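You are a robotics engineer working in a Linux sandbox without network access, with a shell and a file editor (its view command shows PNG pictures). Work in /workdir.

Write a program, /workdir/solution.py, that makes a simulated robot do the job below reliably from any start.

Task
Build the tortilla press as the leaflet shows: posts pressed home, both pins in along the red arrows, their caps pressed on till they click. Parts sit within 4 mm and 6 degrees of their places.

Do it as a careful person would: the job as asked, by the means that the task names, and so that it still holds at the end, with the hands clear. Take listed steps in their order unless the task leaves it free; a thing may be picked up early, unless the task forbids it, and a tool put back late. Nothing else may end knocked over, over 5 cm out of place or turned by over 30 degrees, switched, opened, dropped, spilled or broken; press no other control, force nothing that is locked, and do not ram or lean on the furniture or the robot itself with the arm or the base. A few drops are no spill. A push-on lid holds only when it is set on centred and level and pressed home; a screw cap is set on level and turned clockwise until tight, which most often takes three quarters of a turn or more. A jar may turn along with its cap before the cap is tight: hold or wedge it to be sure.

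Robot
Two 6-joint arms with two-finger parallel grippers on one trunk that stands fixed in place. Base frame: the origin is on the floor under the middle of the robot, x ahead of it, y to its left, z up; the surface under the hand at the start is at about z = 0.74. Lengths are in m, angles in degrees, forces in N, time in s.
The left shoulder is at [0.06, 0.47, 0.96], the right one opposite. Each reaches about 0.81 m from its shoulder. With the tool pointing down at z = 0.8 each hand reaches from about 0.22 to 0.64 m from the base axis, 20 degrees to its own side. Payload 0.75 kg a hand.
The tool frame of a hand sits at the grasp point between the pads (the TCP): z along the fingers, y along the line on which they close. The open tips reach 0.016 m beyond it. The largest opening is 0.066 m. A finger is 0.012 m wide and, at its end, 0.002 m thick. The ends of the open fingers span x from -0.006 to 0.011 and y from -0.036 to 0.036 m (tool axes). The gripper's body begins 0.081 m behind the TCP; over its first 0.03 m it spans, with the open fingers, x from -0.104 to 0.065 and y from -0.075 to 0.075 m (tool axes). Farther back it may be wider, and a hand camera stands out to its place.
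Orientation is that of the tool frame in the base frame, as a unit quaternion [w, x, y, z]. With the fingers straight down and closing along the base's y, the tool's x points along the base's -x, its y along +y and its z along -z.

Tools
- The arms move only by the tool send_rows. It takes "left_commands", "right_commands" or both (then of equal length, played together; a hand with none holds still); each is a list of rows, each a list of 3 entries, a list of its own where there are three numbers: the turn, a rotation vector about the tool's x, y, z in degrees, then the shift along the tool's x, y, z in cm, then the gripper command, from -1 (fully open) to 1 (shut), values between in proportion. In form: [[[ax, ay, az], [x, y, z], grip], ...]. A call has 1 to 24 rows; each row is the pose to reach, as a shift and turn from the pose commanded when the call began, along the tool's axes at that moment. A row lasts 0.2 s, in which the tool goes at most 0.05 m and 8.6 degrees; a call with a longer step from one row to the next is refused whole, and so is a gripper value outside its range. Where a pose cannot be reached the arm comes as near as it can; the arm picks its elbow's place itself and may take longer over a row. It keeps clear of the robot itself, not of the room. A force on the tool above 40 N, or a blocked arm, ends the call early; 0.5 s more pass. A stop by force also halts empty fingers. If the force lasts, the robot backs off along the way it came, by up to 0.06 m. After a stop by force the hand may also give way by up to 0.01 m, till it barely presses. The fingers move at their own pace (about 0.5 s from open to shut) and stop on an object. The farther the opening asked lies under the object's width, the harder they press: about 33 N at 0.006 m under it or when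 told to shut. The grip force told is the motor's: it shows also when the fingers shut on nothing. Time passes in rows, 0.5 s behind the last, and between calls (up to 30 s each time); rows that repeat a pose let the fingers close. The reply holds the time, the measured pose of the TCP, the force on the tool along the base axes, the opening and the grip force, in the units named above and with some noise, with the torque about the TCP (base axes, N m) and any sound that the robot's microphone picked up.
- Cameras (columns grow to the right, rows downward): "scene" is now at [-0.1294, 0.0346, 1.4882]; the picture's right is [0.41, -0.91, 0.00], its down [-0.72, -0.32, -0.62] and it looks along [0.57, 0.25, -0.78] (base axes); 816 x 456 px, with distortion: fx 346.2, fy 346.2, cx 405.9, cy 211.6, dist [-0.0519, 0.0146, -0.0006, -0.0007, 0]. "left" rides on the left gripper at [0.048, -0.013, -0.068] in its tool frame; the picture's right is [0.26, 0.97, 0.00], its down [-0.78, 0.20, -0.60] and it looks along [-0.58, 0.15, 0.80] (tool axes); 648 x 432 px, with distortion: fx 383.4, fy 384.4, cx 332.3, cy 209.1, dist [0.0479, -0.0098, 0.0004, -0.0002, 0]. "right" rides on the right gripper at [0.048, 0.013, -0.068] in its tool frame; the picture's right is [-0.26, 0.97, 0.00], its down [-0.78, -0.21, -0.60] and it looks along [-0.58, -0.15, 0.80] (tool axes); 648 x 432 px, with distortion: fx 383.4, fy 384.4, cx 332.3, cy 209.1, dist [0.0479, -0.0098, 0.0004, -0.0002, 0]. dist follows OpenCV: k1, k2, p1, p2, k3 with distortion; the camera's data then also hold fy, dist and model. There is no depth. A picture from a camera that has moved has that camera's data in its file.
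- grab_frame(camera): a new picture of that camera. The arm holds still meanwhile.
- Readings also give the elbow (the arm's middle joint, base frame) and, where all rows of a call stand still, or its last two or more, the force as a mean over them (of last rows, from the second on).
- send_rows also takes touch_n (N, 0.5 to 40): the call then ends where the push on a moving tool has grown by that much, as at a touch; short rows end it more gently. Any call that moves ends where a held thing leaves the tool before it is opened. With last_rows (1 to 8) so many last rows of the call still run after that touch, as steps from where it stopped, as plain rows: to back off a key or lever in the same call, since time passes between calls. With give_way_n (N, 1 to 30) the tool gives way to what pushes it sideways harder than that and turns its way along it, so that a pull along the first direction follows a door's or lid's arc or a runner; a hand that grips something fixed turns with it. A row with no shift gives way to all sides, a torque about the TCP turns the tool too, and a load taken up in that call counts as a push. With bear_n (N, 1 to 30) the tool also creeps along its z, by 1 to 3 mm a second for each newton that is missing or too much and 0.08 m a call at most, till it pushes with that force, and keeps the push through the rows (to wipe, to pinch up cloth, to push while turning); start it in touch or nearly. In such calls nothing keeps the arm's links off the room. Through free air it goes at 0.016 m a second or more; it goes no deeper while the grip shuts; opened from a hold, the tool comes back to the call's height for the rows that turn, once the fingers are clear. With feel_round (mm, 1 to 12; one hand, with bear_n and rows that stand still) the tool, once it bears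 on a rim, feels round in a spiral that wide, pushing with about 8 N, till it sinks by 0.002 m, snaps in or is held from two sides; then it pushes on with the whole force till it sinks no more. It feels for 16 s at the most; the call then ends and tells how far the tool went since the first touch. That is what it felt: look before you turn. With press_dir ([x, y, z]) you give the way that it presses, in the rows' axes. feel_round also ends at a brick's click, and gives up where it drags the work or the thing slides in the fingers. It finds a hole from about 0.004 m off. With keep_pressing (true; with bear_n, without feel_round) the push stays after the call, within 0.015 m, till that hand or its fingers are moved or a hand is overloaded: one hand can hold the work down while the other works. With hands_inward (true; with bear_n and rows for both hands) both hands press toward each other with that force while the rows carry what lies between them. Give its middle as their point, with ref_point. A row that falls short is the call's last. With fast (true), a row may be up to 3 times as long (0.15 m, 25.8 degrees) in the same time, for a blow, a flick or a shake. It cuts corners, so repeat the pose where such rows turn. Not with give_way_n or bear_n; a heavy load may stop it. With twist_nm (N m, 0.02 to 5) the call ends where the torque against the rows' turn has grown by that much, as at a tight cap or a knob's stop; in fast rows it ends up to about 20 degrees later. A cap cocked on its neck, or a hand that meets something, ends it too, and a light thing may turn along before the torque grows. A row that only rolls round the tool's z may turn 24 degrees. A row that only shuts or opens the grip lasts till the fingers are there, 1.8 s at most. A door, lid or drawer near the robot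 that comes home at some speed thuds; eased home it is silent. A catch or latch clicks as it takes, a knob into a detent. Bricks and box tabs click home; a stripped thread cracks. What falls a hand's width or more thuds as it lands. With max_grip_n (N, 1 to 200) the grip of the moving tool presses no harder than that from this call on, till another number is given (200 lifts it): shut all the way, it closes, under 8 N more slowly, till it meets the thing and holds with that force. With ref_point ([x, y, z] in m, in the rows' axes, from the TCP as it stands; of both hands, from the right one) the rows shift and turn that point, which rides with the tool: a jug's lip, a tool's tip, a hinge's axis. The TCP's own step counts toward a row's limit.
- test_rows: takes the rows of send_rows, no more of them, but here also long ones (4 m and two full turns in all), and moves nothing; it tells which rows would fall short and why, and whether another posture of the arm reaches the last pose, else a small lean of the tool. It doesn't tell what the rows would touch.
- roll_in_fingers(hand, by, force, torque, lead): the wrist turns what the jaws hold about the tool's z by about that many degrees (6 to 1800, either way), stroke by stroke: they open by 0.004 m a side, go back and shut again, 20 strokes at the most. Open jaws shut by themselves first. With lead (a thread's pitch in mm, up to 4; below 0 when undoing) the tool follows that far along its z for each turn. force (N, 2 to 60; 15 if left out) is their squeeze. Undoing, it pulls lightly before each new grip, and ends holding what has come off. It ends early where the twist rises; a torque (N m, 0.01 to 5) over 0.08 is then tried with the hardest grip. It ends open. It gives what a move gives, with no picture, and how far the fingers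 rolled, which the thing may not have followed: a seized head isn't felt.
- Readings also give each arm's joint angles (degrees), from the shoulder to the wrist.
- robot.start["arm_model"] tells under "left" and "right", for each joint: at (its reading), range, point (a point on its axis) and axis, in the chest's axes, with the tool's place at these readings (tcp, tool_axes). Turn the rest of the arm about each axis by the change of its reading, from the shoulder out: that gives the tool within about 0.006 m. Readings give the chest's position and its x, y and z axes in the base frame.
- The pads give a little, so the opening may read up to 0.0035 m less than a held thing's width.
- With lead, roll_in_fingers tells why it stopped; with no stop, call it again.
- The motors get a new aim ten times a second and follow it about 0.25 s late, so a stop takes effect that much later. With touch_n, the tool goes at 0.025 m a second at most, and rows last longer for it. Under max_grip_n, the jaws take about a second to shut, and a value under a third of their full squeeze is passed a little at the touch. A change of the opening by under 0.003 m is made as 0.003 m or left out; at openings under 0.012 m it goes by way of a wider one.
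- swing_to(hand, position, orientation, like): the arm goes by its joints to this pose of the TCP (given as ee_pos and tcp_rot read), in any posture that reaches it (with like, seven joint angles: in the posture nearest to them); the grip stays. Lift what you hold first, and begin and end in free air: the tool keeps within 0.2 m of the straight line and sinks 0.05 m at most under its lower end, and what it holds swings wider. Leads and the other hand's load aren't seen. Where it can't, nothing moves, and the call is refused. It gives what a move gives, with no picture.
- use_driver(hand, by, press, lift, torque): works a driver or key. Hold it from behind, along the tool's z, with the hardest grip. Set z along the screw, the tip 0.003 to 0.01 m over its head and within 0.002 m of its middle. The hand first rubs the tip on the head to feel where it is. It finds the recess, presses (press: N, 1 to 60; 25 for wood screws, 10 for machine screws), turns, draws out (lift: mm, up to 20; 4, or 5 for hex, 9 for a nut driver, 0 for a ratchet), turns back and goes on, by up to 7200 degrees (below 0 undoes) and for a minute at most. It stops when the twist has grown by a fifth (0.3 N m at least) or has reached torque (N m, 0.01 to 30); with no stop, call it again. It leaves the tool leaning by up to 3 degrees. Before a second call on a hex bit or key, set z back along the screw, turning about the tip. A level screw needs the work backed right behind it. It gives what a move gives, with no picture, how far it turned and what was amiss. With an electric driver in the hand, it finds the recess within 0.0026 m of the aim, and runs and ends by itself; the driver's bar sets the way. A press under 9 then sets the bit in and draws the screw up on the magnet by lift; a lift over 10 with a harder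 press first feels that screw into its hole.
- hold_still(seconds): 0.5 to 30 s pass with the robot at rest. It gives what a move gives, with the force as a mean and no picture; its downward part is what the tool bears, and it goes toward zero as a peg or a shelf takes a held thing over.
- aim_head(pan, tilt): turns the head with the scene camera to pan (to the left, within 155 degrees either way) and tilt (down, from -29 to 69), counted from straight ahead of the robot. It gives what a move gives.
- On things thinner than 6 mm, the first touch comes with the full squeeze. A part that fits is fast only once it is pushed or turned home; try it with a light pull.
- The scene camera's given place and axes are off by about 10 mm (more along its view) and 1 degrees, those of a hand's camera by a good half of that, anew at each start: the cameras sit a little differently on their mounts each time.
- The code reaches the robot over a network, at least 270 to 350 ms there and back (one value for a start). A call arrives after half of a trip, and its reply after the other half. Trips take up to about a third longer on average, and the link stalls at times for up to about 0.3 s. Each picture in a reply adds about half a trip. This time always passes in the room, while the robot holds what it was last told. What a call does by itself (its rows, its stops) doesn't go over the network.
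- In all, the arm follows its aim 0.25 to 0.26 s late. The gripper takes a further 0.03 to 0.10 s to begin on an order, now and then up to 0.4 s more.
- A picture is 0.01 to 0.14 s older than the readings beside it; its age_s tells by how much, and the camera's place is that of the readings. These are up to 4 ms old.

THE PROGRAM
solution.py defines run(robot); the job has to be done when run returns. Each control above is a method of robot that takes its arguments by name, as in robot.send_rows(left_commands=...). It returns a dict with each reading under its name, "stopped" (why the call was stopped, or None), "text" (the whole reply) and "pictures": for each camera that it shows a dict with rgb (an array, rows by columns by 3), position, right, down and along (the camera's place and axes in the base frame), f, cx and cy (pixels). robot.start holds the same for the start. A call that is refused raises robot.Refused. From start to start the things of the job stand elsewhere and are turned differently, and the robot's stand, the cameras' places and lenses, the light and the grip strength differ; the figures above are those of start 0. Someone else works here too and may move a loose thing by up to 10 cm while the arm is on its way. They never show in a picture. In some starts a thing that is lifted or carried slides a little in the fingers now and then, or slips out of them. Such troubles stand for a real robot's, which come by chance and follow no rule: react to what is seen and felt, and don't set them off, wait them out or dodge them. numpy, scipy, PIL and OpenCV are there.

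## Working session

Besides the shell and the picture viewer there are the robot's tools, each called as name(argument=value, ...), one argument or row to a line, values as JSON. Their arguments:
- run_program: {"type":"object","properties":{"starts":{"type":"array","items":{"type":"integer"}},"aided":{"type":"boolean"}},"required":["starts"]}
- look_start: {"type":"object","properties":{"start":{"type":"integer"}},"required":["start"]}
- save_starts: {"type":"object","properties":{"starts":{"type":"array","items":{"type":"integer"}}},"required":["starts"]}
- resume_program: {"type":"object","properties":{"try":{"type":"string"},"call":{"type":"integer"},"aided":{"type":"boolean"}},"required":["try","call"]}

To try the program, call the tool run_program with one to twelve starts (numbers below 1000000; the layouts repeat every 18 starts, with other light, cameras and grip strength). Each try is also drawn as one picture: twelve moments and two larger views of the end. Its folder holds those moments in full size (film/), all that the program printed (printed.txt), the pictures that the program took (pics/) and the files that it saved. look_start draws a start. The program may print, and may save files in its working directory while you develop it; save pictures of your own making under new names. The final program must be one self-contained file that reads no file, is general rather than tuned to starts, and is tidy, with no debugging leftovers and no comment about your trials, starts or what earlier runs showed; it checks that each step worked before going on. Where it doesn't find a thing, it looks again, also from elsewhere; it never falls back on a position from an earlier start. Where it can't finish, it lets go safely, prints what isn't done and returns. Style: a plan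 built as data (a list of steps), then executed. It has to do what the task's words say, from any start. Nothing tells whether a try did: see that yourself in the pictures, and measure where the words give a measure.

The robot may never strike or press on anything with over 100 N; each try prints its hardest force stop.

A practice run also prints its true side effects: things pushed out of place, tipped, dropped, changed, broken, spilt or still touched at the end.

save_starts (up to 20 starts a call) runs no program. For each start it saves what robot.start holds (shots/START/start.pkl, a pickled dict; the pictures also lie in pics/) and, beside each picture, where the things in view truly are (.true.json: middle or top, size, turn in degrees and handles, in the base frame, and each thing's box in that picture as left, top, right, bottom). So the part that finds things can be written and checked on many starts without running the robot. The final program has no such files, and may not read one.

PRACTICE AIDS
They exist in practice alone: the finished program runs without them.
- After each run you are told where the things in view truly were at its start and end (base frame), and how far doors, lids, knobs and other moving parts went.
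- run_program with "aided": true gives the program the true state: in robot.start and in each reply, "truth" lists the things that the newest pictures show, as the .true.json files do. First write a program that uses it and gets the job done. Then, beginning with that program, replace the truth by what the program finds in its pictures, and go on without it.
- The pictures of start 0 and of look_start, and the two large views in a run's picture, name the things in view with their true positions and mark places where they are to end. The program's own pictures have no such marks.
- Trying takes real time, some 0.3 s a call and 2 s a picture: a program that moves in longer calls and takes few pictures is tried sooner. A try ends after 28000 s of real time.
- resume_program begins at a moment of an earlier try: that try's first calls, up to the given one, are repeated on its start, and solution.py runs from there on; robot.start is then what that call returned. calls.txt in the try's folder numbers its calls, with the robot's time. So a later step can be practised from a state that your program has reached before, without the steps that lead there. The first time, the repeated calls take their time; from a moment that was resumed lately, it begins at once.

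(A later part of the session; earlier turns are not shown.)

```bash
cd /workdir && cat src/h_look.py src/f_world.py
```

```text
from g_rig import *

# ---------------------------------------------------------------- looking

KIT = {'base': 'base', 'plate': 'plate', 'lever': 'lever', 'rest': 'rest',
       **{name: kind for name, (kind, _) in ON_REST.items()},
       **{f'{kind} {i}': kind for kind in ('tall post', 'short post') for i in (1, 2)}}
LEAFLET = Shape().loft([ring(x, 0.2, -0.215, 0.215, z) for x, z in ((-0.012, 0), (0.115, 0.275))], STEEL, 0.03).done()
FLAT = ('base', 'rest')
PAD = np.array([0.0047, 0, 0.009])
CAP_TURNS = np.concatenate([Rz(np.arange(0, 360, 30)), Ry([-90, 90])])


def in_fingers(T, mm, degrees):
    """Covariance, in its own axes, of a thing at T in the tool's frame that may have slid between the pads."""
    A = adjoint(inv(T) @ pose(None, PAD))
    return A @ spread(mm * np.array([1, 0.15, 1]), degrees * np.array([0.2, 1, 0.2])) @ A.T


def mouth_sign(picture, T, screens):
    """Up to 1 if a cap, at T in the camera's frame, has its dark bore at the expected end; down to -1 if not."""
    facing = unit(move(T, (CAP / 2, 0, 0))) @ T[:3, 0]
    rim, middle = (move(T, disc(CAP * (facing < 0), radius)) for radius in (0.0085, 0.0025))
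    if abs(facing) < 0.35 or blocked(middle, screens).any() or not picture.index(picture.project(middle))[1].all():
        return 0.0
    light = picture.map(0.5)[..., 0].ravel()
    rim, middle = (np.median(light[picture.index(picture.project(points))[0]]) for points in (rim, middle))
    return facing * np.clip((rim - middle - 0.14) / 0.14, -1, 1)


class Looker(Rig):
    """Keeps track of where things are."""

    def __init__(self, robot):
        super().__init__(robot)
        self.tables, self.table, self.unsure = {}, None, set()
        for side, arm in self.arms.items():
            picture = Picture(robot.start['pictures'][side])
            self.tables[side], arm.mount = picture.table, inv(tool_at(side, self.world.q[side])) @ picture.told
        self.start_afresh()

    def start_afresh(self):
        """Forgets all but where the hand cameras sit, which the fingertips in their first pictures tell."""
        readings, self.world = self.world.q, World()
        world = self.world
        world.q = readings
        world.put('scene camera', np.eye(4), spread(np.array([7, 7, 12]), 0.8), 'head')
        for side, arm in self.arms.items():
            camera = side + ' camera'
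            world.put(camera, arm.mount, spread(np.array([4, 4, 6]), 0.4), side)
            fit = locate(Picture(self.robot.start['pictures'][side]), finger_shape(self.robot.start[side + '_opening']),
                         inv(arm.mount), world.doubt(side, camera), (), self.rng)
            if fit.share > 0.5:
                world.learn(side, camera, fit.T, fit.info, fit.pull, spread(0.1, 0.1))

    def snap(self, camera):
        picture = Picture(self.call('grab_frame', camera=camera)['pictures'][camera], self.tables.get(camera))
        self.tables[camera], picture.camera = picture.table, camera + ' camera'
        if camera == 'scene':
            self.world.head = picture.told
        else:
            tool = picture.told @ inv(self.arms[camera].mount)
            self.world.read(camera, pinned(camera, self.world.q[camera], tool, 0.03))
            self.mask_fingers(picture, camera)
        return picture

    def mask_fingers(self, picture, side):
        for corners in hand(self.arms[side].opening).corners[:6]:
            picture.paint(picture.hidden, move(self.world.at(side, side + ' camera'), corners), 1)
        return picture

    def in_view(self, camera, but):
        """All that could stand in a camera's way, in its frame."""
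        view, own = inv(self.world.at(camera)), camera.split()[0]
        bodies = self.bodies([*but, own])
        held = self.world.held(own)
        if held and held not in but:
            bodies.append((self.world.at(held), self.world.shape(held)))
        return [(view @ T, shape) for T, shape in bodies]

    def screens(self, camera, *but):
        return [solid for T, shape in self.in_view(camera, but) for solid in solids_at(shape.solids, T)]

    def may_have_moved(self, name):
        """How far a thing may have got since it was last seen, short of being taken away."""
        world = self.world
        if name in world.slack:
            return world.slack[name]
        if world.parent[name] in SIDES:
            return in_fingers(world.local[name], 6, 12)
        tipping = float(name not in FLAT)
        return level(world.at(name), 6, 4, tipping, tipping, world.shape(name).middle)

    def spot(self, picture, name, stays=False):
        """Looks for a thing about where it should be: True if it is there, False if not, None if out of view."""
        world, camera, moved = self.world, picture.camera, self.may_have_moved(name)
        T, cov = world.at(name, camera), world.doubt(name, camera) + spread(0.4, 0.3)
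        fit = picture.fits[name] = locate(picture, world.shape(name), T, cov, self.screens(camera, name), self.rng)
        if fit.seen < 14:
            return None
        if (fit.share < 0.8 or fit.surprise > 15) and moved.any() and not stays:
            whole, screens = world.whole(name, KIT[name]), self.screens(camera, name, *world.riders(name))
            stayed = Fit(picture, whole, fit.T, T, cov, screens) if world.riders(name) else fit
            other = locate(picture, whole, T, cov + moved, screens, self.rng)
            convincing = other.merit > stayed.merit + 3 + 0.07 * other.seen * (stayed.share > 0.55)
            least_share, least_seen = (0.72, 130) if name in FLAT else (0.64, 24)
            if convincing and other.share > least_share and other.seen > least_seen and other.surprise < 40:
                fit = picture.fits[name] = other
                world.loosen(name, moved)
        if fit.share < 0.55 or fit.surprise > 40:
            return False
        world.learn(name, camera, fit.T, fit.info, fit.pull, EDGE_NOISE)
        return True

    def look(self, camera, *names):
        picture = self.snap(camera)
        return {name: self.spot(picture, name) for name in names}

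    # -- finding

    def explained(self, picture, but):
        """The material that each pixel should show, going by all that is known."""
        canvas = np.full(picture.hidden.shape, BLUE, np.uint8)
        bodies = self.in_view(picture.camera, but)
        for T, shape in sorted(bodies, key=lambda body: -norm(move(body[0], body[1].middle))):
            for corners, stuff in zip(shape.corners, shape.stuffs):
                picture.paint(canvas, move(T, corners), stuff if shape in SHAPES.values() else UNKNOWN, 2)
            for corners in shape.marks:
                picture.paint(canvas, move(T, corners), UNKNOWN, 1)
        return np.where(picture.hidden > 0, UNKNOWN, canvas)

    def surfaces(self, raised, but):
        """Where a part may lie, as pairs of a height and a mask on the map."""
        (x0, y0), (x1, y1) = self.table
        surfaces = [(TABLE, (MAP_X > x0 - 0.08) & (MAP_X < x1) & (MAP_Y > y0) & (MAP_Y < y1))]
        for name, top in (('base', DECK), ('plate', 0.02), ('rest', 0.004)):
            if raised and name in self.world.kind and name != but:
                T, size = self.world.at(name), self.world.shape(name).corners[0].max(0)
                on = move(inv(T), np.stack([MAP_X, MAP_Y, 0 * MAP_X], -1))
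                surfaces.append((T[2, 3] + top, (abs(on[..., :2]) < size[:2] + 0.03).all(-1)))
        return [surface for surface in surfaces if surface[1].any()]

    def find(self, picture, name, thorough=False):
        """Searches a whole picture for a part, lying the usual way on the table or, if thorough, in any way."""
        world, camera, kind = self.world, picture.camera, KIT[name]
        shape, view, riders = world.whole(name, kind), inv(world.at(camera)), world.riders(name)
        before = world.at(name) if name in world.slots else None
        explained, doubt = self.explained(picture, [name, *riders]), np.sqrt(np.diag(world.doubt(camera)))
        tipping = thorough and name not in FLAT
        seen = [sighting for height, allowed in self.surfaces(tipping, name)
                for rest in RESTS[kind][:None if thorough else 1]
                for sighting in sightings(picture, view, explained, allowed, kind, rest, height)]
        if thorough and before is not None:
            seen.append((0.5, before))
        if thorough and 'rest' in world.kind:
            seen += [(0.7, world.at('rest') @ T) for other, T in ON_REST.values() if other == kind
                     and all(gap(world.at(n), world.at('rest') @ T)[0] > 0.01 for n in world.kind if n != name)]
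        screens, best, best_merit = self.screens(camera, name, *riders), None, -np.inf
        for score, T in sorted(seen, key=lambda sighting: -sighting[0])[:24]:
            yaw, tilt = 5 if shape.radius > 0.02 else 12, 0.5 + np.degrees(doubt[3]) + 3 * tipping
            cov = level(T, 5, yaw, 1 + 1000 * doubt[2], tilt, shape.middle)
            fit = locate(picture, shape, view @ T, cov, screens, self.rng)
            merit = fit.merit + score * min(fit.seen, 150) * 0.6
            if before is not None and shape.radius > 0.1:
                merit -= gap(before, T)[1] / 10
            if fit.share > 0.6 and fit.seen > min(330 * shape.radius, 24) and merit > best_merit:
                best, best_merit = (fit, T, cov), merit
        if best:
            self.take_in(picture, name, *best, tipping)
            if kind == 'cap':
                self.unsure.add(name)
        return bool(best)

    def take_in(self, picture, name, fit, T, cov, tipping):
        """Notes a part that was looked for about T and found."""
        middle = SHAPES[KIT[name]].middle
        self.world.put(name, T, level(T, 30, 20, 0.5 + 1.5 * tipping, 0.15 + 3 * tipping, middle), None, KIT[name])
        self.world.learn(name, picture.camera, fit.T, fit.info + inv(4 * cov), fit.pull, EDGE_NOISE)
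        picture.fits[name] = fit

    def map_room(self, picture):
        """Finds the table and the leaflet; the arms keep off the leaflet and within the table's sides."""
        view = inv(self.world.at('scene camera'))
        self.table = (_, y0), (x1, y1) = table_top(picture, view)
        foot = leaflet_foot(picture, view, self.table)
        y0, y1 = min(y0, -0.62), max(y1, 0.555)
        walls = [(0, x1, y1 + 0.01, y1 + 0.2), (0, x1, y0 - 0.2, y0), (x1, x1 + 0.2, y0, y1)]
        self.fixtures = [(np.eye(4), TRUNK)] + [(foot, LEAFLET)] * (foot is not None)
        for wall in walls:
            self.fixtures.append((np.eye(4), Shape().loft([ring(*wall, z) for z in (TABLE, 1.4)], BLACK, 0.2).done()))

    def find_kit(self, picture):
        """Searches the scene picture for all parts that aren't known yet."""
        for name in KIT:
            if name in self.world.kind:
                continue
            if name in ON_REST:
                if 'rest' in self.world.kind:
                    self.world.put(name, ON_REST[name][1], spread(np.array([2, 0.5, 0.4]), 0.5), 'rest', KIT[name])
            else:
                self.find(picture, name)

    def take_stock(self):
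        """Checks in a scene picture that the loose things are where they were, and searches for those that aren't."""
        world = self.world
        self.park()
        picture = self.snap('scene')
        for name in KIT:
            gone = name in world.kind and world.parent[name] in (None, 'rest') and self.spot(picture, name) is False
            if name not in world.kind or gone and (name not in ON_REST or picture.fits[name].share < 0.3):
                found = name not in ON_REST and self.find(picture, name) or self.find(picture, name, True)
                if name == 'base' and not found:
                    self.seek(name)

    def find_missing(self):
        """Looks again for parts that are lost, first with the scene camera and then from elsewhere."""
        for name in KIT:
            if name not in self.world.kind:
                self.take_stock()
            if name not in self.world.kind:
                self.seek(name)

    def seek(self, name):
        """Searches for a part with the hand cameras, all over the table."""
        world, (x0, _) = self.world, self.table[0]
        points = [np.array([x, y, TABLE]) for x in (x0 + 0.03, x0 + 0.28, x0 + 0.45) for y in (-0.1, 0.1, -0.36, 0.36)]
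        last = world.at(name)[:3, 3] if name in world.slots else np.array([0.1, 0, TABLE])
        for point in sorted(points, key=lambda point: norm(point - last)):
            side = 'left' if point[1] > 0 else 'right'
            self.park(OTHER[side])
            q = self.viewpoints(side, point, (0.3, 0.36), 140)
            if len(q) and not world.held(side):
                self.set_grip(side, WIDEST)
                self.go(side, q[0])
                picture = self.snap(side)
                if name not in ON_REST and self.find(picture, name) or self.find(picture, name, True):
                    return
        raise Trouble(f'the {KIT[name]} is nowhere to be seen')

    # -- where to look from

    def viewpoints(self, side, point, distances, lowest=105, keep_off=()):
        """Postures in which the hand's camera looks at a point, the easier ones first."""
        world, rng, n = self.world, self.rng, 2000
        azimuth, tilt, roll = (rng.uniform(least, 180, n) for least in (-180, lowest, -180))
        eye = pose(None, point) @ Rz(azimuth) @ Ry(tilt) @ Rz(roll)
        T = eye @ shift(z=-rng.choice(distances, n)) @ Rx(rng.uniform(-12, 3, n)) @ inv(world.local[side + ' camera'])
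        q = np.vstack([joints_for(side, T, flip) for flip in (1, -1)])
        read = q - world.offsets[side]
        q = q[((read > LOWEST + 4) & (read < HIGHEST - 4)).all(1) & (abs(q[:, 4]) > 12)]
        q = q[np.argsort(norm((q - world.joints(side)) * SWEEP, axis=1) + rng.uniform(0, 0.8, len(q)))[:300]]
        return q[clearance(self.moving(side, q), self.bodies([side]) + list(keep_off)) > 0.032] if len(q) else q

    def take_view(self, side, point, groups, distances=(0.15, 0.2, 0.26), keep_off=(), known=spread(4, 3)):
        """Brings the hand's camera to where it adds most to what is known of how groups of things lie near a point."""
        world, camera = self.world, side + ' camera'
        postures = self.viewpoints(side, point, distances, keep_off=keep_off)[:24 * len(groups)]
        lens = self.mask_fingers(Picture(self.robot.start['pictures'][side]), side)
        screens = {name: solids_at(self.screens(camera, name), world.at(camera)) for group in groups for name in group}

        def doubt(q):
            view, noise = inv(tool_at(side, q) @ world.local[camera]), 0
            for group in groups:
                info = inv(spread(10, 8))
                for name in group:
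                    T = world.at(name)
                    edges = Edges(lens, world.shape(name), view @ T, solids_at(screens[name], view), pitch=6)
                    seen, A = lens.index(edges.uv)[1], adjoint(inv(T) @ pose(None, point))
                    info = info + A.T @ edges.tell(0.4 * seen * (seen.sum() > 10))[0] @ A
                noise = noise + inv(info)
            cov = inv(inv(known) + inv(noise))
            way = norm((q - world.joints(side)) * SWEEP)
            return np.sqrt(np.trace(cov[:3, :3]) + 0.05 ** 2 * np.trace(cov[3:, 3:])) * (1 + 0.25 * way)

        for q in sorted(postures, key=doubt)[:3]:
            with suppress(NoWay):
                self.go(side, q)
                return True
        return False

    def view_anew(self, point, earlier, name):
        """Brings a free hand's camera to a clear view of a point on a part, unlike the earlier ones. Gives the hand."""
        world = self.world
        for side in sorted(world.empty_hands(), key=lambda side: norm(point - shoulder(side))):
            camera, postures = side + ' camera', self.viewpoints(side, point, (0.14, 0.18), 120)[:150]
            eyes = (tool_at(side, postures) @ world.local[camera])[:, :3, 3] - point
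            screens = solids_at(self.screens(camera, name), pose(None, -point) @ world.at(camera))
            novelty = np.minimum(np.min([angle(eyes, eye) for eye in earlier], 0), 50) * ~blocked(eyes, screens)
            for i in np.argsort(-novelty.round(-1), kind='stable')[:3]:
                with suppress(NoWay):
                    self.park(OTHER[side])
                    self.set_grip(side, WIDEST)
                    self.go(side, postures[i])
                    earlier.append(eyes[i])
                    return side
        raise NoWay(f'there is no good view of the {KIT[name]}')

    def make_out(self, name):
        """A loose cap looks much the same however it lies; close views from several sides tell where its mouth is."""
        world, shape, earlier = self.world, self.world.shape(name), [Z]
        merits = signs = np.zeros(len(CAP_TURNS))
        for _ in range(3):
            middle = move(world.at(name), shape.middle)
            picture = self.snap(self.view_anew(middle, earlier, name))
            view, screens = inv(world.at(picture.camera)), self.screens(picture.camera, name)
            poses = pose(None, middle) @ CAP_TURNS @ pose(None, -shape.middle)
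            covs = [level(T, 5, 12, 3, 6, shape.middle) for T in poses]
            fits = [locate(picture, shape, view @ T, cov, screens, self.rng) for T, cov in zip(poses, covs)]
            merits = merits + [max(fit.merit, -5) for fit in fits]
            signs = signs + [mouth_sign(picture, fit.T, screens) * (fit.share > 0.7) for fit in fits]
            best = merits.argmax()
            if fits[best].share > 0.55:
                self.take_in(picture, name, fits[best], poses[best], covs[best], True)
                if signs[best] < 0:
                    world.reframe(name, shift(CAP) @ Rz(180))
        self.unsure.discard(name)

    # -- the first look

    def survey(self):
        """Finds the kit and learns from it how the cameras sit and how far off the arms' readings are."""
        self.park()
        self.call('aim_head', pan=0, tilt=53)
        self.start_afresh()
        world, first = self.world, self.snap('scene')
        self.map_room(first)
        self.find_kit(first)
        if 'base' not in world.kind:
            raise Trouble('the base is not in view')
        big = [name for name in world.kind if name not in ON_REST]
        before = {name: world.at(name, 'scene camera') for name in big}
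        for side in SIDES:
            for offset in ((-0.13, 0, 0.03), (0.1, 0, 0.03), (-0.08, -SIDES[side] * 0.2, 0)):
                if self.take_view(side, world.at('base')[:3, 3] + offset, [['base']], (0.25, 0.3)):
                    if self.look(side, *big)['base'] is False:
                        raise Trouble('the base is not where it was')
            self.park(side)
        last = self.snap('scene')
        for name, T in before.items():
            cov, screens = level(world.at(name), 2, 2, 0.1, 0.1), self.screens('scene camera', name)
            a, b = (locate(picture, world.shape(name), T, cov, screens, self.rng) for picture in (first, last))
            if b.share < a.share - 0.25 or gap(a.T, b.T)[0] > 0.003:
                raise Trouble(f'the {KIT[name]} was moved while the cameras were being lined up on it')
        self.map_room(last)
        for name in KIT:
            if name not in world.kind:
                self.seek(name)
                self.find_kit(last)
from e_find import *

# ---------------------------------------------------------------- what is where

FLEX = spread(0.8, 0.2)
EDGE_NOISE = spread(0.15, 0.15)


class World:
    """A Kalman filter over the arms' joint errors, the cameras' mounts and the poses of the things.

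    Everything is a frame on a parent: the room (None), a hand, the head or another thing.
    A part that sits in a hole or socket has its slack noted: how far it can shift there."""

    def __init__(self):
        self.slots, self.local, self.parent, self.kind, self.slack = {}, {}, {}, {}, {}
        self.cov = np.zeros((0, 0))
        self.q, self.offsets, self.head = {}, {}, np.eye(4)
        for side in SIDES:
            self._slot(side + ' joints', np.diag(np.radians([1.2, 0.8, 0.8, 2.5, 2.5, 2.5]) ** 2))
            self.offsets[side] = np.zeros(6)
            self.put(side, np.eye(4), FLEX)

    def _slot(self, name, cov):
        if name not in self.slots:
            self.slots[name] = slice(len(self.cov), len(self.cov) + 6)
            self.cov = np.pad(self.cov, (0, 6))
        i = self.slots[name]
        self.cov[i], self.cov[:, i] = 0, 0
        self.cov[i, i] = cov

    def put(self, name, T, cov, parent=None, kind=None):
        self._slot(name, cov)
        self.local[name], self.parent[name] = T, parent
        self.slack.pop(name, None)
        if kind:
            self.kind[name] = kind

    def forget(self, name):
        self.attach(name, None)
        self.kind.pop(name, None)
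        self.slack.pop(name, None)

    def riders(self, name):
        return [other for other in self.kind if self.parent[other] == name]

    def reframe(self, name, S):
        """Describes a symmetric thing by another of its equivalent frames."""
        F = np.eye(len(self.cov))
        F[self.slots[name], self.slots[name]] = adjoint(inv(S))
        self.cov, self.local[name] = F @ self.cov @ F.T, self.local[name] @ S

    def shape(self, name):
        return SHAPES[self.kind[name]]

    def whole(self, name, kind):
        """The shape of a thing with all that rides on it."""
        riders = [(self.local[rider], self.shape(rider)) for rider in self.riders(name)]
        return combined([(np.eye(4), SHAPES[kind])] + riders) if riders else SHAPES[kind]

    def read(self, side, q):
        """Takes an arm's joint readings; what was known of its flex fades as it moves."""
        i, keep = self.slots[side], np.exp(-norm(q - self.q.get(side, q)) / 60)
        self.cov[i] *= keep
        self.cov[:, i] *= keep
        self.cov[i, i] += (1 - keep ** 2) * FLEX
        self.local[side], self.q[side] = twist(keep * twist_of(self.local[side])), q

    def frame(self, name):
        """A frame's pose in the room, and how it depends on the filter's state."""
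        J = np.zeros((6, len(self.cov)))
        if name is None or name == 'head':
            return self.head if name else np.eye(4), J
        if name in SIDES:
            q = self.q[name] + self.offsets[name]
            T, J[:, self.slots[name + ' joints']] = tool_at(name, q), jacobian(name, q)
        else:
            T, J = self.frame(self.parent[name])
        J = adjoint(inv(self.local[name])) @ J
        J[:, self.slots[name]] += np.eye(6)
        return T @ self.local[name], J

    def at(self, name, seen_from=None):
        return inv(self.frame(seen_from)[0]) @ self.frame(name)[0]

    def relative(self, name, seen_from):
        (A, Ja), (B, Jb) = self.frame(seen_from), self.frame(name)
        T = inv(A) @ B
        return T, Jb - adjoint(inv(T)) @ Ja

    def doubt(self, name, seen_from=None):
        J = self.relative(name, seen_from)[1]
        return J @ self.cov @ J.T

    def attach(self, name, parent):
        T, J = self.relative(name, parent)
        F = np.eye(len(self.cov))
        F[self.slots[name]] = J
        self.cov = F @ self.cov @ F.T
        self.local[name], self.parent[name] = T, parent

    def loosen(self, name, cov):
        self.cov[self.slots[name], self.slots[name]] += cov

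    def learn(self, name, seen_from, T, info, pull=np.zeros(6), noise=np.zeros((6, 6))):
        """Takes in that a frame lies at T from another, with the given information matrix."""
        expected, J = self.relative(name, seen_from)
        soften = inv(np.eye(6) + info @ noise)
        pull, info = soften @ (info @ twist_of(inv(expected) @ T) + pull), soften @ info
        gain = self.cov @ J.T @ inv(np.eye(6) + info @ J @ self.cov @ J.T)
        step = gain @ pull
        self.cov -= gain @ info @ J @ self.cov
        self.cov = (self.cov + self.cov.T) / 2
        for side in SIDES:
            self.offsets[side] = self.offsets[side] + np.degrees(step[self.slots[side + ' joints']])
        for key in self.local:
            self.local[key] = self.local[key] @ twist(step[self.slots[key]])

    def held(self, side):
        return next(iter(self.riders(side)), None)

    def empty_hands(self):
        return [side for side in SIDES if not self.held(side)]

    def joints(self, side):
        return self.q[side] + self.offsets[side]


def level(T, mm, degrees, up_mm=0.0, tilt=0.0, pivot=(0, 0, 0)):
    """Covariance, in its own axes, of a thing at T that may have slid and turned on a level surface."""
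    A = adjoint(pose(T[:3, :3].T, pivot))
    return A @ spread(np.array([mm, mm, up_mm]), np.array([tilt, tilt, degrees])) @ A.T
```

```bash
cd /workdir && cat src/b_shapes.py src/i_plan.py
```

```text
from a_geo import *

# ---------------------------------------------------------------- shapes

ROUND, SHARP, OPENING, MARK = range(4)
OAK, PINE, WALNUT, RED, STEEL, BLACK = range(6)
BORE = 0.0055


class Shape:
    """Convex solids, with points along their edges and round the holes and marks on them.

    Each row holds a point, the step to the next, the normals on both sides, the kind of edge and the material."""

    def __init__(self):
        self.solids, self.corners, self.stuffs, self.marks, self.rows = [], [], [], [], []

    def _edge(self, a, b, n1, n2, kind, stuff, pitch):
        count = max(1, int(round(norm(b - a) / pitch)))
        for s in (np.arange(count) + 0.5) / count:
            self.rows.append(np.r_[a + s * (b - a), (b - a) / count, n1, n2, kind, stuff])

    def loft(self, rings, stuff, pitch=0.002):
        """Adds the solid that is spanned by a row of rings with equally many corners."""
        rings = np.array(rings, float)
        m, k = rings.shape[:2]
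        middle = rings.mean((0, 1))
        nxt = np.roll(rings, -1, 1)
        side = unit(np.cross(nxt[1:] - rings[:-1], rings[1:] - nxt[:-1]))
        side *= np.sign(np.sum(side * (rings[:-1] - middle), -1, keepdims=True))
        ends = [unit(np.cross(r - r.mean(0), np.roll(r, -1, 0) - r.mean(0)).sum(0)) for r in rings[[0, -1]]]
        ends = [n * np.sign(n @ (r[0] - middle)) for n, r in zip(ends, rings[[0, -1]])]
        normals = np.vstack([side.reshape(-1, 3), ends])
        points = rings.reshape(-1, 3)
        self.solids.append(np.c_[normals, (points @ normals.T).max(0)])
        self.corners.append(points)
        self.stuffs.append(stuff)
        for i in range(m):
            for j in range(k):
                edges = [(nxt[i, j], side[i - 1, j] if i else ends[0], side[i, j] if i < m - 1 else ends[1])]
                if i < m - 1:
                    edges.append((rings[i + 1, j], side[i, j - 1], side[i, j]))
                for b, n1, n2 in edges:
                    self._edge(rings[i, j], b, n1, n2, SHARP if n1 @ n2 < 0.5 else ROUND, stuff, pitch)
        return self

    def outline(self, points, normal, kind, stuff):
        points, normal = np.array(points, float), np.array(normal, float)
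        nxt = np.roll(points, -1, 0)
        sense = np.sign(np.cross(points, nxt).sum(0) @ normal)
        self.marks.append(points)
        for a, b in zip(points, nxt):
            self._edge(a, b, normal, sense * unit(np.cross(b - a, normal)), kind, stuff, 0.0015)
        return self

    def bore(self, half, y, z, stuff):
        for s in (-1, 1):
            self.outline(disc(s * half, BORE) + (0, y, z), (s, 0, 0), OPENING, stuff)
        return self

    def done(self):
        """Drops the edges that are buried where solids meet."""
        rows = np.array(self.rows)
        keep = np.ones(len(rows), bool)
        for n1, n2 in ((rows[:, 6:9], rows[:, 9:12]), (rows[:, 9:12], rows[:, 6:9])):
            probe = rows[:, :3] + 0.0004 * n1 - 0.0003 * unit(n2 - n1 * np.sum(n1 * n2, 1, keepdims=True))
            for planes in self.solids:
                keep &= (probe @ planes[:, :3].T > planes[:, 3]).any(1)
        self.rows = rows[keep | (rows[:, 12] >= OPENING)]
        self.points = np.vstack(self.corners)
        self.middle = (self.points.min(0) + self.points.max(0)) / 2
        self.radius = norm(self.points - self.middle, axis=1).max()
        self.skin = thin(np.vstack([self.points, self.rows[:, :3]]), max(0.007, self.radius / 9))
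        return self


def thin(points, pitch):
    return points[np.unique(np.floor(points / pitch).astype(int), axis=0, return_index=True)[1]]


def rect(x, y, z, y0=0.0):
    return np.array([(-x, y0 - y, z), (x, y0 - y, z), (x, y0 + y, z), (-x, y0 + y, z)])


def ring(x0, x1, y0, y1, z):
    return np.array([(x0, y0, z), (x1, y0, z), (x1, y1, z), (x0, y1, z)])


def section(x, y, z0, z1):
    return np.array([(-x, y, z0), (x, y, z0), (x, y, z1), (-x, y, z1)])


def disc(x, radius, sides=24):
    a = np.arange(sides) * 2 * np.pi / sides
    return np.c_[np.full(sides, x), radius * np.cos(a), radius * np.sin(a)]


def solids_at(solids, T):
    out = []
    for planes in solids:
        n = planes[:, :3] @ T[:3, :3].T
        out.append(np.c_[n, planes[:, 3] + n @ T[:3, 3]])
    return out


def combined(bodies):
    """One shape made of several, which are given as pairs of a pose and a shape."""
    whole = Shape()
    for T, shape in bodies:
        whole.solids += solids_at(shape.solids, T)
        whole.corners += [move(T, corners) for corners in shape.corners]
        directions = shape.rows[:, 3:12].reshape(-1, 3, 3) @ T[:3, :3].T
        whole.rows += list(np.c_[move(T, shape.rows[:, :3]), directions.reshape(-1, 9), shape.rows[:, 12:]])
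    return whole.done()


def outside(points, solids):
    """How far each point lies outside the solids, at the least; below zero inside."""
    return np.min([(points @ planes[:, :3].T - planes[:, 3]).max(-1) for planes in solids], 0)


# ---------------------------------------------------------------- the kit
# In the base's frame the arrows point along x and the short posts stand at +y. All holes run along x.

TABLE = 0.74
DECK = 0.034
SOCKET_X, SOCKET_Y, TENON = 0.029, 0.112, 0.020
POST_HEIGHT = {'short post': 0.048, 'tall post': 0.070}
POST_HOLE = {'short post': 0.031, 'tall post': 0.053}
RIB_TOP, SHAFT, HEAD, CAP, KNOB = 0.042, 0.094, 0.014, 0.020, 0.011


def base_shape():
    shape = Shape().loft([rect(0.085, 0.138, 0), rect(0.085, 0.138, DECK)], OAK, 0.003)
    half = [(-0.0803, 0.0035), (-0.0603, 0.0035), (-0.0603, 0.010)]
    arrow = np.array([(x, y, DECK) for x, y in half + [(-0.0452, 0)] + [(x, -y) for x, y in half[::-1]]])
    for y, length in ((SOCKET_Y, 0.0145), (-SOCKET_Y, 0.0115)):
        for x in (-SOCKET_X, SOCKET_X):
            shape.outline(rect(0.0105, length, DECK, y) + (x, 0, 0), Z, OPENING, OAK)
        shape.outline(arrow + (0, y, 0), Z, MARK, RED)
    return shape.done()


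def post_shape(kind, body, tenon, stuff):
    shape = Shape().loft([rect(0.01, body, 0), rect(0.01, body, POST_HEIGHT[kind])], stuff)
    shape.loft([rect(0.008, tenon - 0.002, -TENON), rect(0.01, tenon, 0.002 - TENON), rect(0.01, tenon, 0)], stuff)
    return shape.bore(0.01, 0, POST_HOLE[kind], stuff).done()


def plate_shape():
    profile = (0.0838, 0), (0.085, 0.0012), (0.085, 0.0188), (0.0838, 0.02)
    shape = Shape().loft([rect(w, w, z) for w, z in profile], OAK, 0.003)
    shape.loft([section(0.018, y, 0.02, RIB_TOP) for y in (-0.07, 0.127)], OAK)
    return shape.bore(0.018, SOCKET_Y, POST_HOLE['short post'], OAK).done()


def lever_shape():
    shape = Shape().loft([section(w, y, 0, 0.022) for w, y in ((0.018, -0.015), (0.018, 0.17), (0.012, 0.214))], PINE)
    shape.loft([section(w, y, 0, 0.022) for w, y in ((0.012, 0.214), (0.012, 0.2635), (0.007, 0.27))], PINE)
    return shape.bore(0.018, 0, 0.011, PINE).done()


def knob(x0, x1, bevel0, bevel1):
    return [disc(x0, KNOB - bevel0), disc(x0 + bevel0, KNOB), disc(x1 - bevel1, KNOB), disc(x1, KNOB - bevel1)]


def pin_shape():
    shape = Shape().loft(knob(-HEAD, 0, 0.0016, 0.0006), BLACK)
    return shape.loft([disc(0, 0.0049), disc(SHAFT - 0.002, 0.0049), disc(SHAFT, 0.0029)], STEEL).done()


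def cap_shape():
    return Shape().loft(knob(0, CAP, 0.0006, 0.0016), RED).outline(disc(0, BORE), -X, OPENING, RED).done()


def rest_shape():
    shape = Shape().loft([rect(0.088, 0.046, 0), rect(0.088, 0.046, 0.004)], PINE, 0.003)
    edges = len(shape.rows)
    saddles = (-0.054, -0.046, 0.011, 0.016), (0.002, 0.010, 0.011, 0.016), (0.055, 0.083, 0.012, 0.0078)
    for y in (-0.024, 0.024):
        for x0, x1, half, top in saddles:
            shape.loft([ring(x0, x1, y - half, y + half, z) for z in (0.004, top)], PINE, 0.01)
    del shape.rows[edges:]
    return shape.done()


SHAPES = {
    'base': base_shape(),
    'plate': plate_shape(),
    'lever': lever_shape(),
    'rest': rest_shape(),
    'short post': post_shape('short post', 0.018, 0.014, WALNUT),
    'tall post': post_shape('tall post', 0.016, 0.011, PINE),
    'pin': pin_shape(),
    'cap': cap_shape(),
}
ON_REST = {f'{kind} {i + 1}': (kind, shift(x, y, 0.0163)) for kind, x in (('pin', -0.066), ('cap', 0.058))
           for i, y in enumerate((-0.024, 0.024))}
from h_look import *

# ---------------------------------------------------------------- choosing grasps and postures

TIP = 0.0158
ROUND_PARTS = ('pin', 'cap')
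WEIGHT = {'plate': 5.0, 'lever': 1.0, 'pin': 0.65}
LEANS = 0, 15, -15, 30, -30, 50, -50


class Place(NamedTuple):
    """Where a part belongs on the base: it goes in along a way, for a stroke, led by a point of its own."""
    kind: str
    goal: np.ndarray
    way: np.ndarray
    stroke: float
    lead: tuple


class Grasps(NamedTuple):
    """Tool poses in a part's frame, with the width between the pads and a cost for each."""
    poses: np.ndarray
    widths: np.ndarray
    costs: np.ndarray

    def only(self, index):
        return Grasps(*(field[np.atleast_1d(index)] for field in self))


def pinches(point, closing, angles, depth, width, cost=0.0):
    """Grasps about a point, closing along an axis of the part, with the fingertips that far past the point."""
    angles, rolls = grid(angles, [0, 180])
    across = {'x': Rz(-90), 'y': Rz(0), 'z': Rx(90)}[closing]
    poses = pose(None, point) @ across @ Ry(angles) @ Rz(rolls) @ shift(-PAD[0], 0, depth - TIP)
    return Grasps(poses, np.full(len(poses), width), np.full(len(poses), cost))


def joined(*sets):
    return Grasps(*map(np.concatenate, zip(*sets)))


def prods(face, azimuths):
    """Tool poses with the shut fingertips just off a face, whose z points into the part."""
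    azimuths, tilts = grid(azimuths, [-30, -15, 0, 15, 30, 45])
    off = 0.001 + 0.005 * np.sin(np.radians(abs(tilts)))
    poses = face @ Rz(azimuths) @ shift(z=-off) @ Ry(tilts) @ shift(-PAD[0], 0, -TIP)
    return Grasps(poses, np.zeros(len(poses)), ((tilts - 10) / 30) ** 2)


def post_grasps(kind, width):
    top, around = POST_HEIGHT[kind], np.arange(0, 360, 15)
    return joined(pinches((0, 0, top - 0.018), 'y', around, 0.006, width),
                  pinches((0, 0, top - 0.028), 'y', around, 0.006, width, 0.2),
                  pinches((0, 0, 0.008), 'y', np.r_[0:121:15, 240:360:15], 0.006, width, 0.2),
                  pinches((0, 0, top - 0.029), 'x', around, 0.007, 0.02, 0.3))


GRASPS = {
    'short post': post_grasps('short post', 0.036),
    'tall post': post_grasps('tall post', 0.032),
    'plate': pinches((0, 0.006, 0.0305), 'x', np.arange(130, 231, 10), 0.007, 0.036),
    'lever': joined(*[pinches((0, y, 0.011), closing, np.r_[-45:46:15, 135:226:15] + turned, 0.007, width, cost)
                      for y, cost in ((0.117, 0), (0.085, 0.6), (0.149, 0.6))
                      for closing, width, turned in (('x', 0.036, 0), ('z', 0.022, 90))]),
    'pin': joined(pinches((-0.008, 0, 0), 'y', np.arange(90, 181, 15), 0.005, 2 * KNOB),
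                  pinches((0.044, 0, 0), 'y', np.arange(135, 226, 15), 0.005, 0.0098),
                  pinches((0.068, 0, 0), 'y', [180, 205, 230], 0.005, 0.0098, 1.0)),
    'cap': joined(pinches((0.011, 0, 0), 'y', [165, 180, 195], 0.004, 2 * KNOB),
                  pinches((0.011, 0, 0.002), 'y', [135, 150, 210, 225, 240, 255], 0.0045, 2 * KNOB),
                  pinches((0.013, 0, 0), 'y', [270], 0.005, 2 * KNOB)),
}
PRODS = {'pin': prods(shift(-HEAD) @ Ry(90), [0]), 'cap': prods(shift(CAP) @ Ry(-90), [0]),
         **{kind: prods(shift(z=top) @ Ry(180), np.arange(0, 360, 30)) for kind, top in POST_HEIGHT.items()}}
SPINS = Rx(np.arange(0, 360, 15))
SAME = {'pin': SPINS, 'cap': SPINS, 'plate': Rx([0]), 'lever': np.array([Rx(0), shift(z=0.022) @ Ry(180)]),
        'short post': Rz([0, 180]), 'tall post': Rz([0, 180])}
# How much wider than a part the fingers stand, and that at each of the stops on the way to pick it up or place it.
OPEN_BY, LET_GO_BY = 0.016, 0.010
PICKING, PLACING = [OPEN_BY] * 3 + [0, 0], [0, 0, LET_GO_BY, LET_GO_BY]


def likest(kind, T, model):
    """Of the frames that describe a symmetric part at T, the one nearest to a model."""
    if kind in ROUND_PARTS:
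        M = inv(T) @ model
        return T @ Rx(np.degrees(np.arctan2(M[2, 1] - M[1, 2], M[1, 1] + M[2, 2])))
    return min(T @ SAME.get(kind, Rx([0])), key=lambda frame: gap(frame, model)[1])


def nearest_goal(place, T):
    return likest(place.kind, place.goal, T)


def slant(grasps, place):
    """What it costs to push a pin or a cap with the fingers askew to it. A pin goes in by its head, best in view."""
    if place.kind not in ROUND_PARTS:
        return 0.0
    cost = 1.2 * (1 - grasps.poses[:, :3, 2] @ place.way)
    if place.kind == 'cap':
        return cost
    return np.where(move(grasps.poses, PAD)[:, 0] > 0.005, np.inf, cost + 0.5 * (grasps.poses[:, 0, 0] > 0.3))


def pressing(place, T):
    """What it costs to press a post with the tool at T: that takes aiming lower, but never into the robot's trunk."""
    if 'post' not in place.kind:
        return 0.0
    lower = shift(z=-np.array([0.02, 0.035, 0.055]))[:, None] @ T.reshape(-1, 4, 4)
    room = clearance([(lower.reshape(-1, 4, 4), hand(0.036))], [(np.eye(4), TRUNK)], False)
    return 2.0 * (room < 0.003).reshape(3, *T.shape[:-2]).sum(0)


def strain(q):
    """How awkward postures are: near a joint's end, stretched out, or with the wrist straight."""
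    margin = np.minimum(q - LOWEST, HIGHEST - q)
    cost = 2 * np.sum(np.clip(1 - margin / 16, 0, None) ** 2, -1)
    cost += (np.clip(60 - q[..., 2], 0, None) / 25) ** 2 + (np.clip(28 - abs(q[..., 4]), 0, None) / 14) ** 2
    return np.where((margin > 0.5).all(-1), cost, np.inf)


def pick_stops(T):
    """The tool's way to a grasp at T: hovering, close by, there, shut and lifted."""
    return np.stack([shift(z=0.03) @ T @ shift(z=-0.035), T @ shift(z=-0.022), T, T, shift(z=0.04) @ T])


def place_stops(T, way, stroke):
    """The tool's way to set a part in with the tool at T: hovering, entering, home and drawn back."""
    entering = pose(None, -(stroke + 0.003) * way) @ T
    return np.stack([pose(None, 0.025 * Z - 0.015 * way) @ entering, entering, T, T @ shift(z=-0.03)])


class Choice(NamedTuple):
    """For each of some grasps: the cost, the first posture, and which of the part's equivalent frames it is for."""
    costs: np.ndarray
    postures: np.ndarray
    frames: np.ndarray


class Planner(Looker):
    """Works out how a part gets from where it is into a hand that can set it in its place."""

    def rough(self, side, stops):
        """Cost of paths of tool poses by the arm's postures alone, and those postures, for both bends of the wrist."""
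        q = np.stack([joints_for(side, stops, flip) for flip in (1, -1)], 1)
        cost = strain(q - self.world.offsets[side]).max(0) + 0.25 * norm((q[0] - PARKED) * SWEEP, axis=-1)
        return np.where(np.isfinite(cost) & (abs(np.diff(q, axis=0)).max((0, -1), initial=0) < 45), cost, np.inf), q

    def rate(self, side, stops, openings, obstacles, extra=0.0, most=400):
        """Cost of paths of tool poses, all things considered, and the posture at the start of each."""
        costs, q = self.rough(side, stops)
        openings = np.broadcast_to(np.round(openings, 3), stops.shape[:2])
        low = (hand(0.03).skin @ stops[..., 2, :3, None] + stops[..., 2, 3, None, None]).min((0, 2, 3)) < TABLE - 0.003
        costs = np.where(low, np.inf, costs + extra)
        flips, paths = np.unravel_index(np.argsort(costs, None)[:min(most, np.isfinite(costs).sum())], costs.shape)
        crowding = np.zeros(len(paths))
        for k in reversed(range(len(stops))):
            for opening in np.unique(openings[k, paths]):
                some = np.flatnonzero((openings[k, paths] == opening) & np.isfinite(crowding))
                if len(some):
                    bodies = arm_bodies(side, q[k, flips[some], paths[some]], opening)
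                    above = clearance(bodies, [])
                    room = np.minimum(clearance(bodies, obstacles, False) - 0.008 * (k == 0 and len(stops) > 1),
                                      clearance([(bodies[0][0], BULK)], obstacles) - 0.009)
                    touching = np.minimum(room, above) < 0.001
                    crowded = np.where(touching, np.inf, 1.5 * np.clip(1 - room / 0.012, 0, None) ** 2)
                    crowding[some] = np.maximum(crowding[some], crowded)
        total = np.full(costs.shape, np.inf)
        total[flips, paths] = costs[flips, paths] + crowding
        return total.min(0), q[0, total.argmin(0), range(total.shape[1])]

    def choose(self, side, frames, grasps, stops, openings, obstacles, extra=0.0):
        """Rates each grasp on each of a part's equivalent frames and keeps the best frame for each."""
        count = len(grasps.poses)
        paths = stops((frames[:, None] @ grasps.poses).reshape(-1, 4, 4))
        costs, q = self.rate(side, paths, np.tile(grasps.widths + np.array(openings)[:, None], len(frames)), obstacles,
                             np.broadcast_to(grasps.costs + extra, (len(frames), count)).ravel())
        best = costs.reshape(-1, count).argmin(0)
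        return Choice(costs[best * count + range(count)], q[best * count + range(count)], best)

    def around(self, name):
        """The obstacles to plan with: the arms make way, and the part itself is meant to be touched."""
        return self.bodies([name, *SIDES])

    def picks(self, side, name, grasps, T=None):
        """Rates grasps for picking a part up where it lies, or at T."""
        T, kind = self.world.at(name) if T is None else T, KIT[name]
        frames = T @ (SPINS if kind in ROUND_PARTS else Rx([0]))
        if kind in ROUND_PARTS:
            frames = frames @ Rx(-np.degrees(np.arctan2(T[2, 1], T[2, 2])))
        tilt = angle((T @ grasps.poses)[:, :3, 2], -Z) * (kind in ('plate', 'lever'))
        choice = self.choose(side, frames, grasps, pick_stops, PICKING, self.around(name), (tilt / 50) ** 2)
        return choice._replace(frames=frames[choice.frames])

    def placings(self, side, name, grasps, place):
        """Rates grasps for setting a part in its place."""
        base = self.world.at('base')
        way, frames = base[:3, :3] @ place.way, base @ place.goal @ SAME[place.kind]
        if place.kind in ROUND_PARTS:
            frames = pose(None, -0.004 * way) @ frames
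        choice = self.choose(side, frames, grasps, lambda T: place_stops(T, way, place.stroke), PLACING,
                             self.around(name), slant(grasps, place) + pressing(place, frames[:, None] @ grasps.poses))
        return choice._replace(frames=SAME[place.kind][choice.frames])

    def holding(self, side):
        """The grasp that a hand has now, in each of the part's equivalent frames."""
        name = self.world.held(side)
        poses = inv(self.world.local[name] @ (Rx([0]) if KIT[name] in ROUND_PARTS else SAME[KIT[name]]))
        return Grasps(poses, np.full(len(poses), self.arms[side].opening), np.zeros(len(poses)))

    def inside_edge(self, points):
        """How far points lie inside the table's edge."""
        return np.minimum(points[..., :2] - self.table[0], self.table[1] - points[..., :2]).min(-1)

    def free_spots(self, name, rest, keep_off):
        """Poses in which a part, resting so, could be set down on the table well clear of all else."""
        shape, wanted = self.world.shape(name), 0.014 if name == 'plate' else 0.028
        x, y, yaw = grid(np.arange(0.27, 0.62, 0.04), np.arange(-0.48, 0.49, 0.04), np.arange(0, 360, 30))
        spots = shift(x, y, TABLE) @ Rz(yaw) @ rest
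        spots = spots[self.inside_edge(move(spots, shape.points)).min(1) > 0.025]
        spots = spots[self.rng.permutation(len(spots))[:900]]
        return spots[clearance([(spots, shape)], self.around(name) + list(keep_off), False) > wanted]

    def by_table(self, name, starts, ends, keep_off=(), anyhow=False):
        """The cheapest way of setting a part down for another grasp: cost, giver, its grasp, the spot and the posture.

        A cap is stood on its mouth, lest it roll. Where any way will do, a part may lie on another face or lean."""
        kind, choice = KIT[name], slice(None if anyhow else 1)
        rests = RESTS[kind][1::-1] if kind == 'cap' else RESTS[kind][choice]
        for rest in [lying(kind, Ry(lean) @ rest) for lean in LEANS[choice] for rest in rests]:
            cost, *how = self.by_spots(name, rest, self.free_spots(name, rest, keep_off), starts, ends)
            if how:
                break
        return cost, *how

    def by_spots(self, name, rest, spots, starts, ends):
        """As by_table, for one way of resting and the given spots."""
        grasps = GRASPS[KIT[name]]
        if not len(spots):
            return (np.inf,)

        def cheapest(side, grasps, costs):
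            """For each spot, roughly the least cost over the grasps that keep off the table."""
            above = clearance([(shift(z=TABLE) @ rest @ grasps.poses, hand(0.04))], []) > 0.001
            index = np.flatnonzero(above & np.isfinite(costs))
            index = index[np.argsort(costs[index])[:24]]
            T = (spots[:, None] @ grasps.poses[index]).reshape(1, -1, 4, 4)
            return (self.rough(side, T)[0].min(0).reshape(len(spots), -1) + costs[index]).min(1, initial=np.inf)

        giving = np.array([cheapest(side, *start) for side, start in starts.items()])
        total = giving.min(0) + np.min([cheapest(side, grasps, costs) for side, costs in ends.items()], 0)
        best = (np.inf,)
        for tried, i in enumerate(np.argsort(total + 0.3 * self.rng.random(len(spots)))[:40]):
            if total[i] < best[0] - 0.3 and (tried < 8 or best[0] > 6):
                giver = list(starts)[giving[:, i].argmin()]
                held, costs = starts[giver]
                down = self.setting_down(giver, name, held, spots[i], costs)
                up = min((self.picks(side, name, grasps, spots[i]).costs + after).min() for side, after in ends.items())
                k = down.costs.argmin()
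                if down.costs[k] + up < best[0]:
                    best = (down.costs[k] + up, giver, k, spots[i], down.postures[k])
        return best

    def setting_down(self, side, name, grasps, spot, extra=0.0):
        return self.choose(side, spot[None], grasps, lambda T: place_stops(T, -Z, 0.005), PLACING,
                           self.around(name), extra)

    def by_air(self, name, giver, held, costs, after):
        """The cheapest way of passing a part to the other hand: cost, the giver's grasp and posture, the taker's."""
        kind, taker, rng, count = KIT[name], OTHER[giver], self.rng, 250
        grasps, obstacles = GRASPS[kind], self.around(name)
        wanted = np.flatnonzero(np.isfinite(after))
        wanted = wanted[np.argsort(after[wanted])[:24]]
        spin, wanted = grid(np.arange(0, 360, 30) if kind in ROUND_PARTS else [0], wanted)
        taking = Rx(spin) @ grasps.poses[wanted]
        where = shift(rng.uniform(0.33, 0.45, count), rng.uniform(-0.12, 0.12, count), rng.uniform(0.87, 0.94, count))
        azimuth, tilt, roll = (rng.uniform(*limits, count) for limits in ((20, 130), (80, 180), (0, 360)))
        tools = where @ Rz(SIDES[giver] * azimuth) @ Ry(tilt) @ Rz(roll)
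        giving, giver_q = self.rate(giver, np.stack([tools, tools @ shift(z=-0.05)]), 0.05, obstacles, most=2 * count)
        usable, best, rated = np.flatnonzero(np.isfinite(giving)), (np.inf,), 0
        for g in np.argsort(costs)[:40]:
            if not costs[g] < best[0] or not len(wanted) or not len(usable) or rated > 7:
                break
            own, room = hand(held.widths[g] + LET_GO_BY), np.zeros(len(taking))
            for width in np.unique(grasps.widths[wanted]):
                some = grasps.widths[wanted] == width
                room[some] = np.min([clearance([(taking[some] @ shift(z=-back), hand(width + OPEN_BY))],
                                               [(held.poses[g] @ shift(z=-away), own)], False)
                                     for back, away in ((0, 0), (0.012, 0), (0.03, 0), (0, 0.015))], 0)
            fits = np.flatnonzero(room > 0.0025)
            parts = tools[usable] @ inv(held.poses[g])
            T = (parts[:, None] @ taking[fits]).reshape(-1, 4, 4)
            crowding = 2 * np.clip(1 - room[fits] / 0.02, 0, None) ** 2
            extra = (giving[usable, None] + after[wanted[fits]] + crowding).ravel()
            if not len(T):
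                continue
            rated += 1
            total, q = self.rate(taker, np.stack([T @ shift(z=-0.06), T]), 0.05, obstacles, extra + costs[g], 40)
            for i in np.argsort(total)[:min(12, np.isfinite(total).sum())]:
                a, t = usable[i // len(fits)], fits[i % len(fits)]
                arms = clearance(arm_bodies(taker, q[i][None], 0.05), arm_bodies(giver, giver_q[a], 0.05), False)[0]
                carried = clearance([(parts[[i // len(fits)]], SHAPES[kind])], obstacles)[0]
                if arms > 0.02 and carried > 0.025:
                    if total[i] < best[0]:
                        best = (total[i], g, giver_q[a], Rx(spin[t]), grasps.only(wanted[t]), q[i])
                    break
        return best
```

```bash
cd /workdir && for r in 024_start126 024_start108 024_start119 024_start111; do echo "== $r"; cat runs/$r/printed.txt; ls runs/$r | head; done; ls runs/024_start126/pics | grep png | tr '\n' ' '; cat runs/024_start126/calls.txt | awk '{print substr($0,1,110)}' | sed -n 25,140p
```

```text
== 024_start126
second short post: the short post did not come along
second short post: the short post did not come along
second short post: there is no way to pick up the short post
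second short post: there is no way to pick up the short post
second short post: there is no way to pick up the short post
second short post: there is no way to pick up the short post
second short post: there is no way to pick up the short post
Not done: second short post, first tall post, second tall post, plate, plate pin, plate cap, lever, lever pin, lever cap, look the press over
calls.txt
film
film.png
pics
printed.txt
solution.py
== 024_start108
second short post: the short post did not come along
second short post: the short post lies otherwise than expected
second short post: the short post did not come along
The press is built.
calls.txt
film
film.png
pics
printed.txt
solution.py
== 024_start119
first short post: the short post does not go in
first short post: the short post does not go in
first short post: the short post does not go in
first short post: the short post is not where it was
first short post: the short post is not where it was
first short post: the short post is not where it was
first short post: the short post is not where it was
Not done: first short post, second short post, first tall post, second tall post, plate, plate pin, plate cap, lever, lever pin, lever cap, look the press over
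calls.txt
film
film.png
pics
printed.txt
solution.py
== 024_start111
lever cap: the cap did not click
lever cap: the cap is not where it was
lever cap: there is no good view of the cap
lever cap: there is no good view of the cap
lever cap: there is no good view of the cap
lever cap: the cap is not where it was
lever cap: the cap is not where it was
Not done: lever cap, look the press over
calls.txt
film
film.png
pics
printed.txt
solution.py
000_left.png 000_right.png 000_scene.png 005_scene.png 008_left.png 010_left.png 013_left.png 017_right.png 019_right.png 022_right.png 024_scene.png 028_left.png 030_left.png 042_left.png 045_scene.png 046_scene.png 050_right.png 061_right.png 066_right.png 069_right.png 075_right.png 081_right.png 090_right.png 096_right.png 098_right.png 103_right.png 107_right.png 111_left.png 112_right.png 118_left.png 119_right.png 123_left.png 124_right.png 128_left.png 129_right.png 138_left.png 139_right.png 141_left.png 142_right.png 150_left.png 151_right.png 154_left.png 155_right.png 158_left.png 159_right.png 167_left.png 168_right.png 175_left.png 176_right.png 187_left.png 188_right.png 192_scene.png 195_right.png 203_right.png 205_scene.png 208_right.png 216_right.png 218_scene.png 219_scene.png 220_scene.png 221_scene.png 222_scene.png 25 53.7 s send_rows
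26 55.5 s send_rows
27 57.1 s send_rows
28 60.9 s send_rows
29 63.0 s send_rows
30 64.6 s send_rows
31 66.8 s send_rows
32 68.6 s send_rows
33 68.9 s grab_frame
34 71.9 s swing_to
35 72.2 s grab_frame
36 73.0 s grab_frame
37 77.5 s send_rows
38 80.4 s swing_to
39 80.7 s grab_frame
40 82.6 s send_rows
41 85.1 s send_rows
42 86.7 s send_rows
43 88.3 s send_rows
44 90.1 s send_rows
45 95.0 s send_rows
46 97.4 s send_rows
47 99.0 s send_rows
48 99.3 s grab_frame
49 103.5 s send_rows
50 105.1 s swing_to
51 108.2 s swing_to
52 108.5 s grab_frame
53 111.2 s send_rows
54 111.5 s grab_frame
55 113.8 s send_rows
56 115.4 s send_rows
57 117.4 s send_rows
58 119.6 s send_rows
59 120.0 s grab_frame
60 123.6 s send_rows
61 129.2 s send_rows
62 131.3 s send_rows
63 132.7 s send_rows
64 133.0 s grab_frame
65 135.5 s send_rows
66 137.6 s send_rows
67 139.6 s send_rows
68 141.0 s send_rows
69 143.3 s send_rows
70 145.2 s send_rows
71 145.5 s grab_frame
72 147.4 s send_rows
73 148.8 s swing_to
74 153.3 s swing_to
75 154.7 s swing_to
76 155.0 s grab_frame
77 157.5 s send_rows
78 157.8 s grab_frame
79 160.1 s send_rows
80 161.7 s send_rows
81 163.9 s send_rows
82 164.2 s grab_frame
83 167.8 s send_rows
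84 172.8 s send_rows
85 173.1 s grab_frame
86 175.5 s send_rows
87 177.1 s send_rows
88 181.1 s swing_to
89 181.5 s grab_frame
90 181.9 s grab_frame
91 184.2 s send_rows
92 185.8 s send_rows
93 187.4 s send_rows
94 189.1 s send_rows
95 189.4 s grab_frame
96 189.9 s grab_frame
97 192.0 s send_rows
98 194.0 s send_rows
99 194.4 s grab_frame
100 194.9 s grab_frame
101 197.0 s send_rows
102 199.6 s swing_to
103 201.3 s swing_to
104 201.6 s grab_frame
105 202.1 s grab_frame
106 204.3 s send_rows
107 205.9 s send_rows
108 207.6 s send_rows
109 209.2 s send_rows
110 210.8 s send_rows
111 212.9 s send_rows
112 213.2 s grab_frame
113 213.7 s grab_frame
114 215.8 s send_rows
115 216.1 s grab_frame
116 216.6 s grab_frame
117 218.7 s send_rows
118 220.3 s send_rows
119 222.0 s send_rows
120 223.6 s send_rows
121 225.2 s send_rows
122 226.8 s send_rows
123 227.2 s grab_frame
124 227.6 s grab_frame
125 229.7 s send_rows
126 231.8 s send_rows
127 232.1 s grab_frame
128 232.6 s grab_frame
129 234.7 s send_rows
130 236.6 s swing_to
131 236.9 s grab_frame
132 237.4 s grab_frame
133 239.5 s send_rows
134 241.1 s send_rows
135 242.7 s send_rows
136 244.4 s send_rows
137 246.0 s send_rows
138 247.6 s send_rows
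139 248.0 s grab_frame
140 248.4 s grab_frame
```

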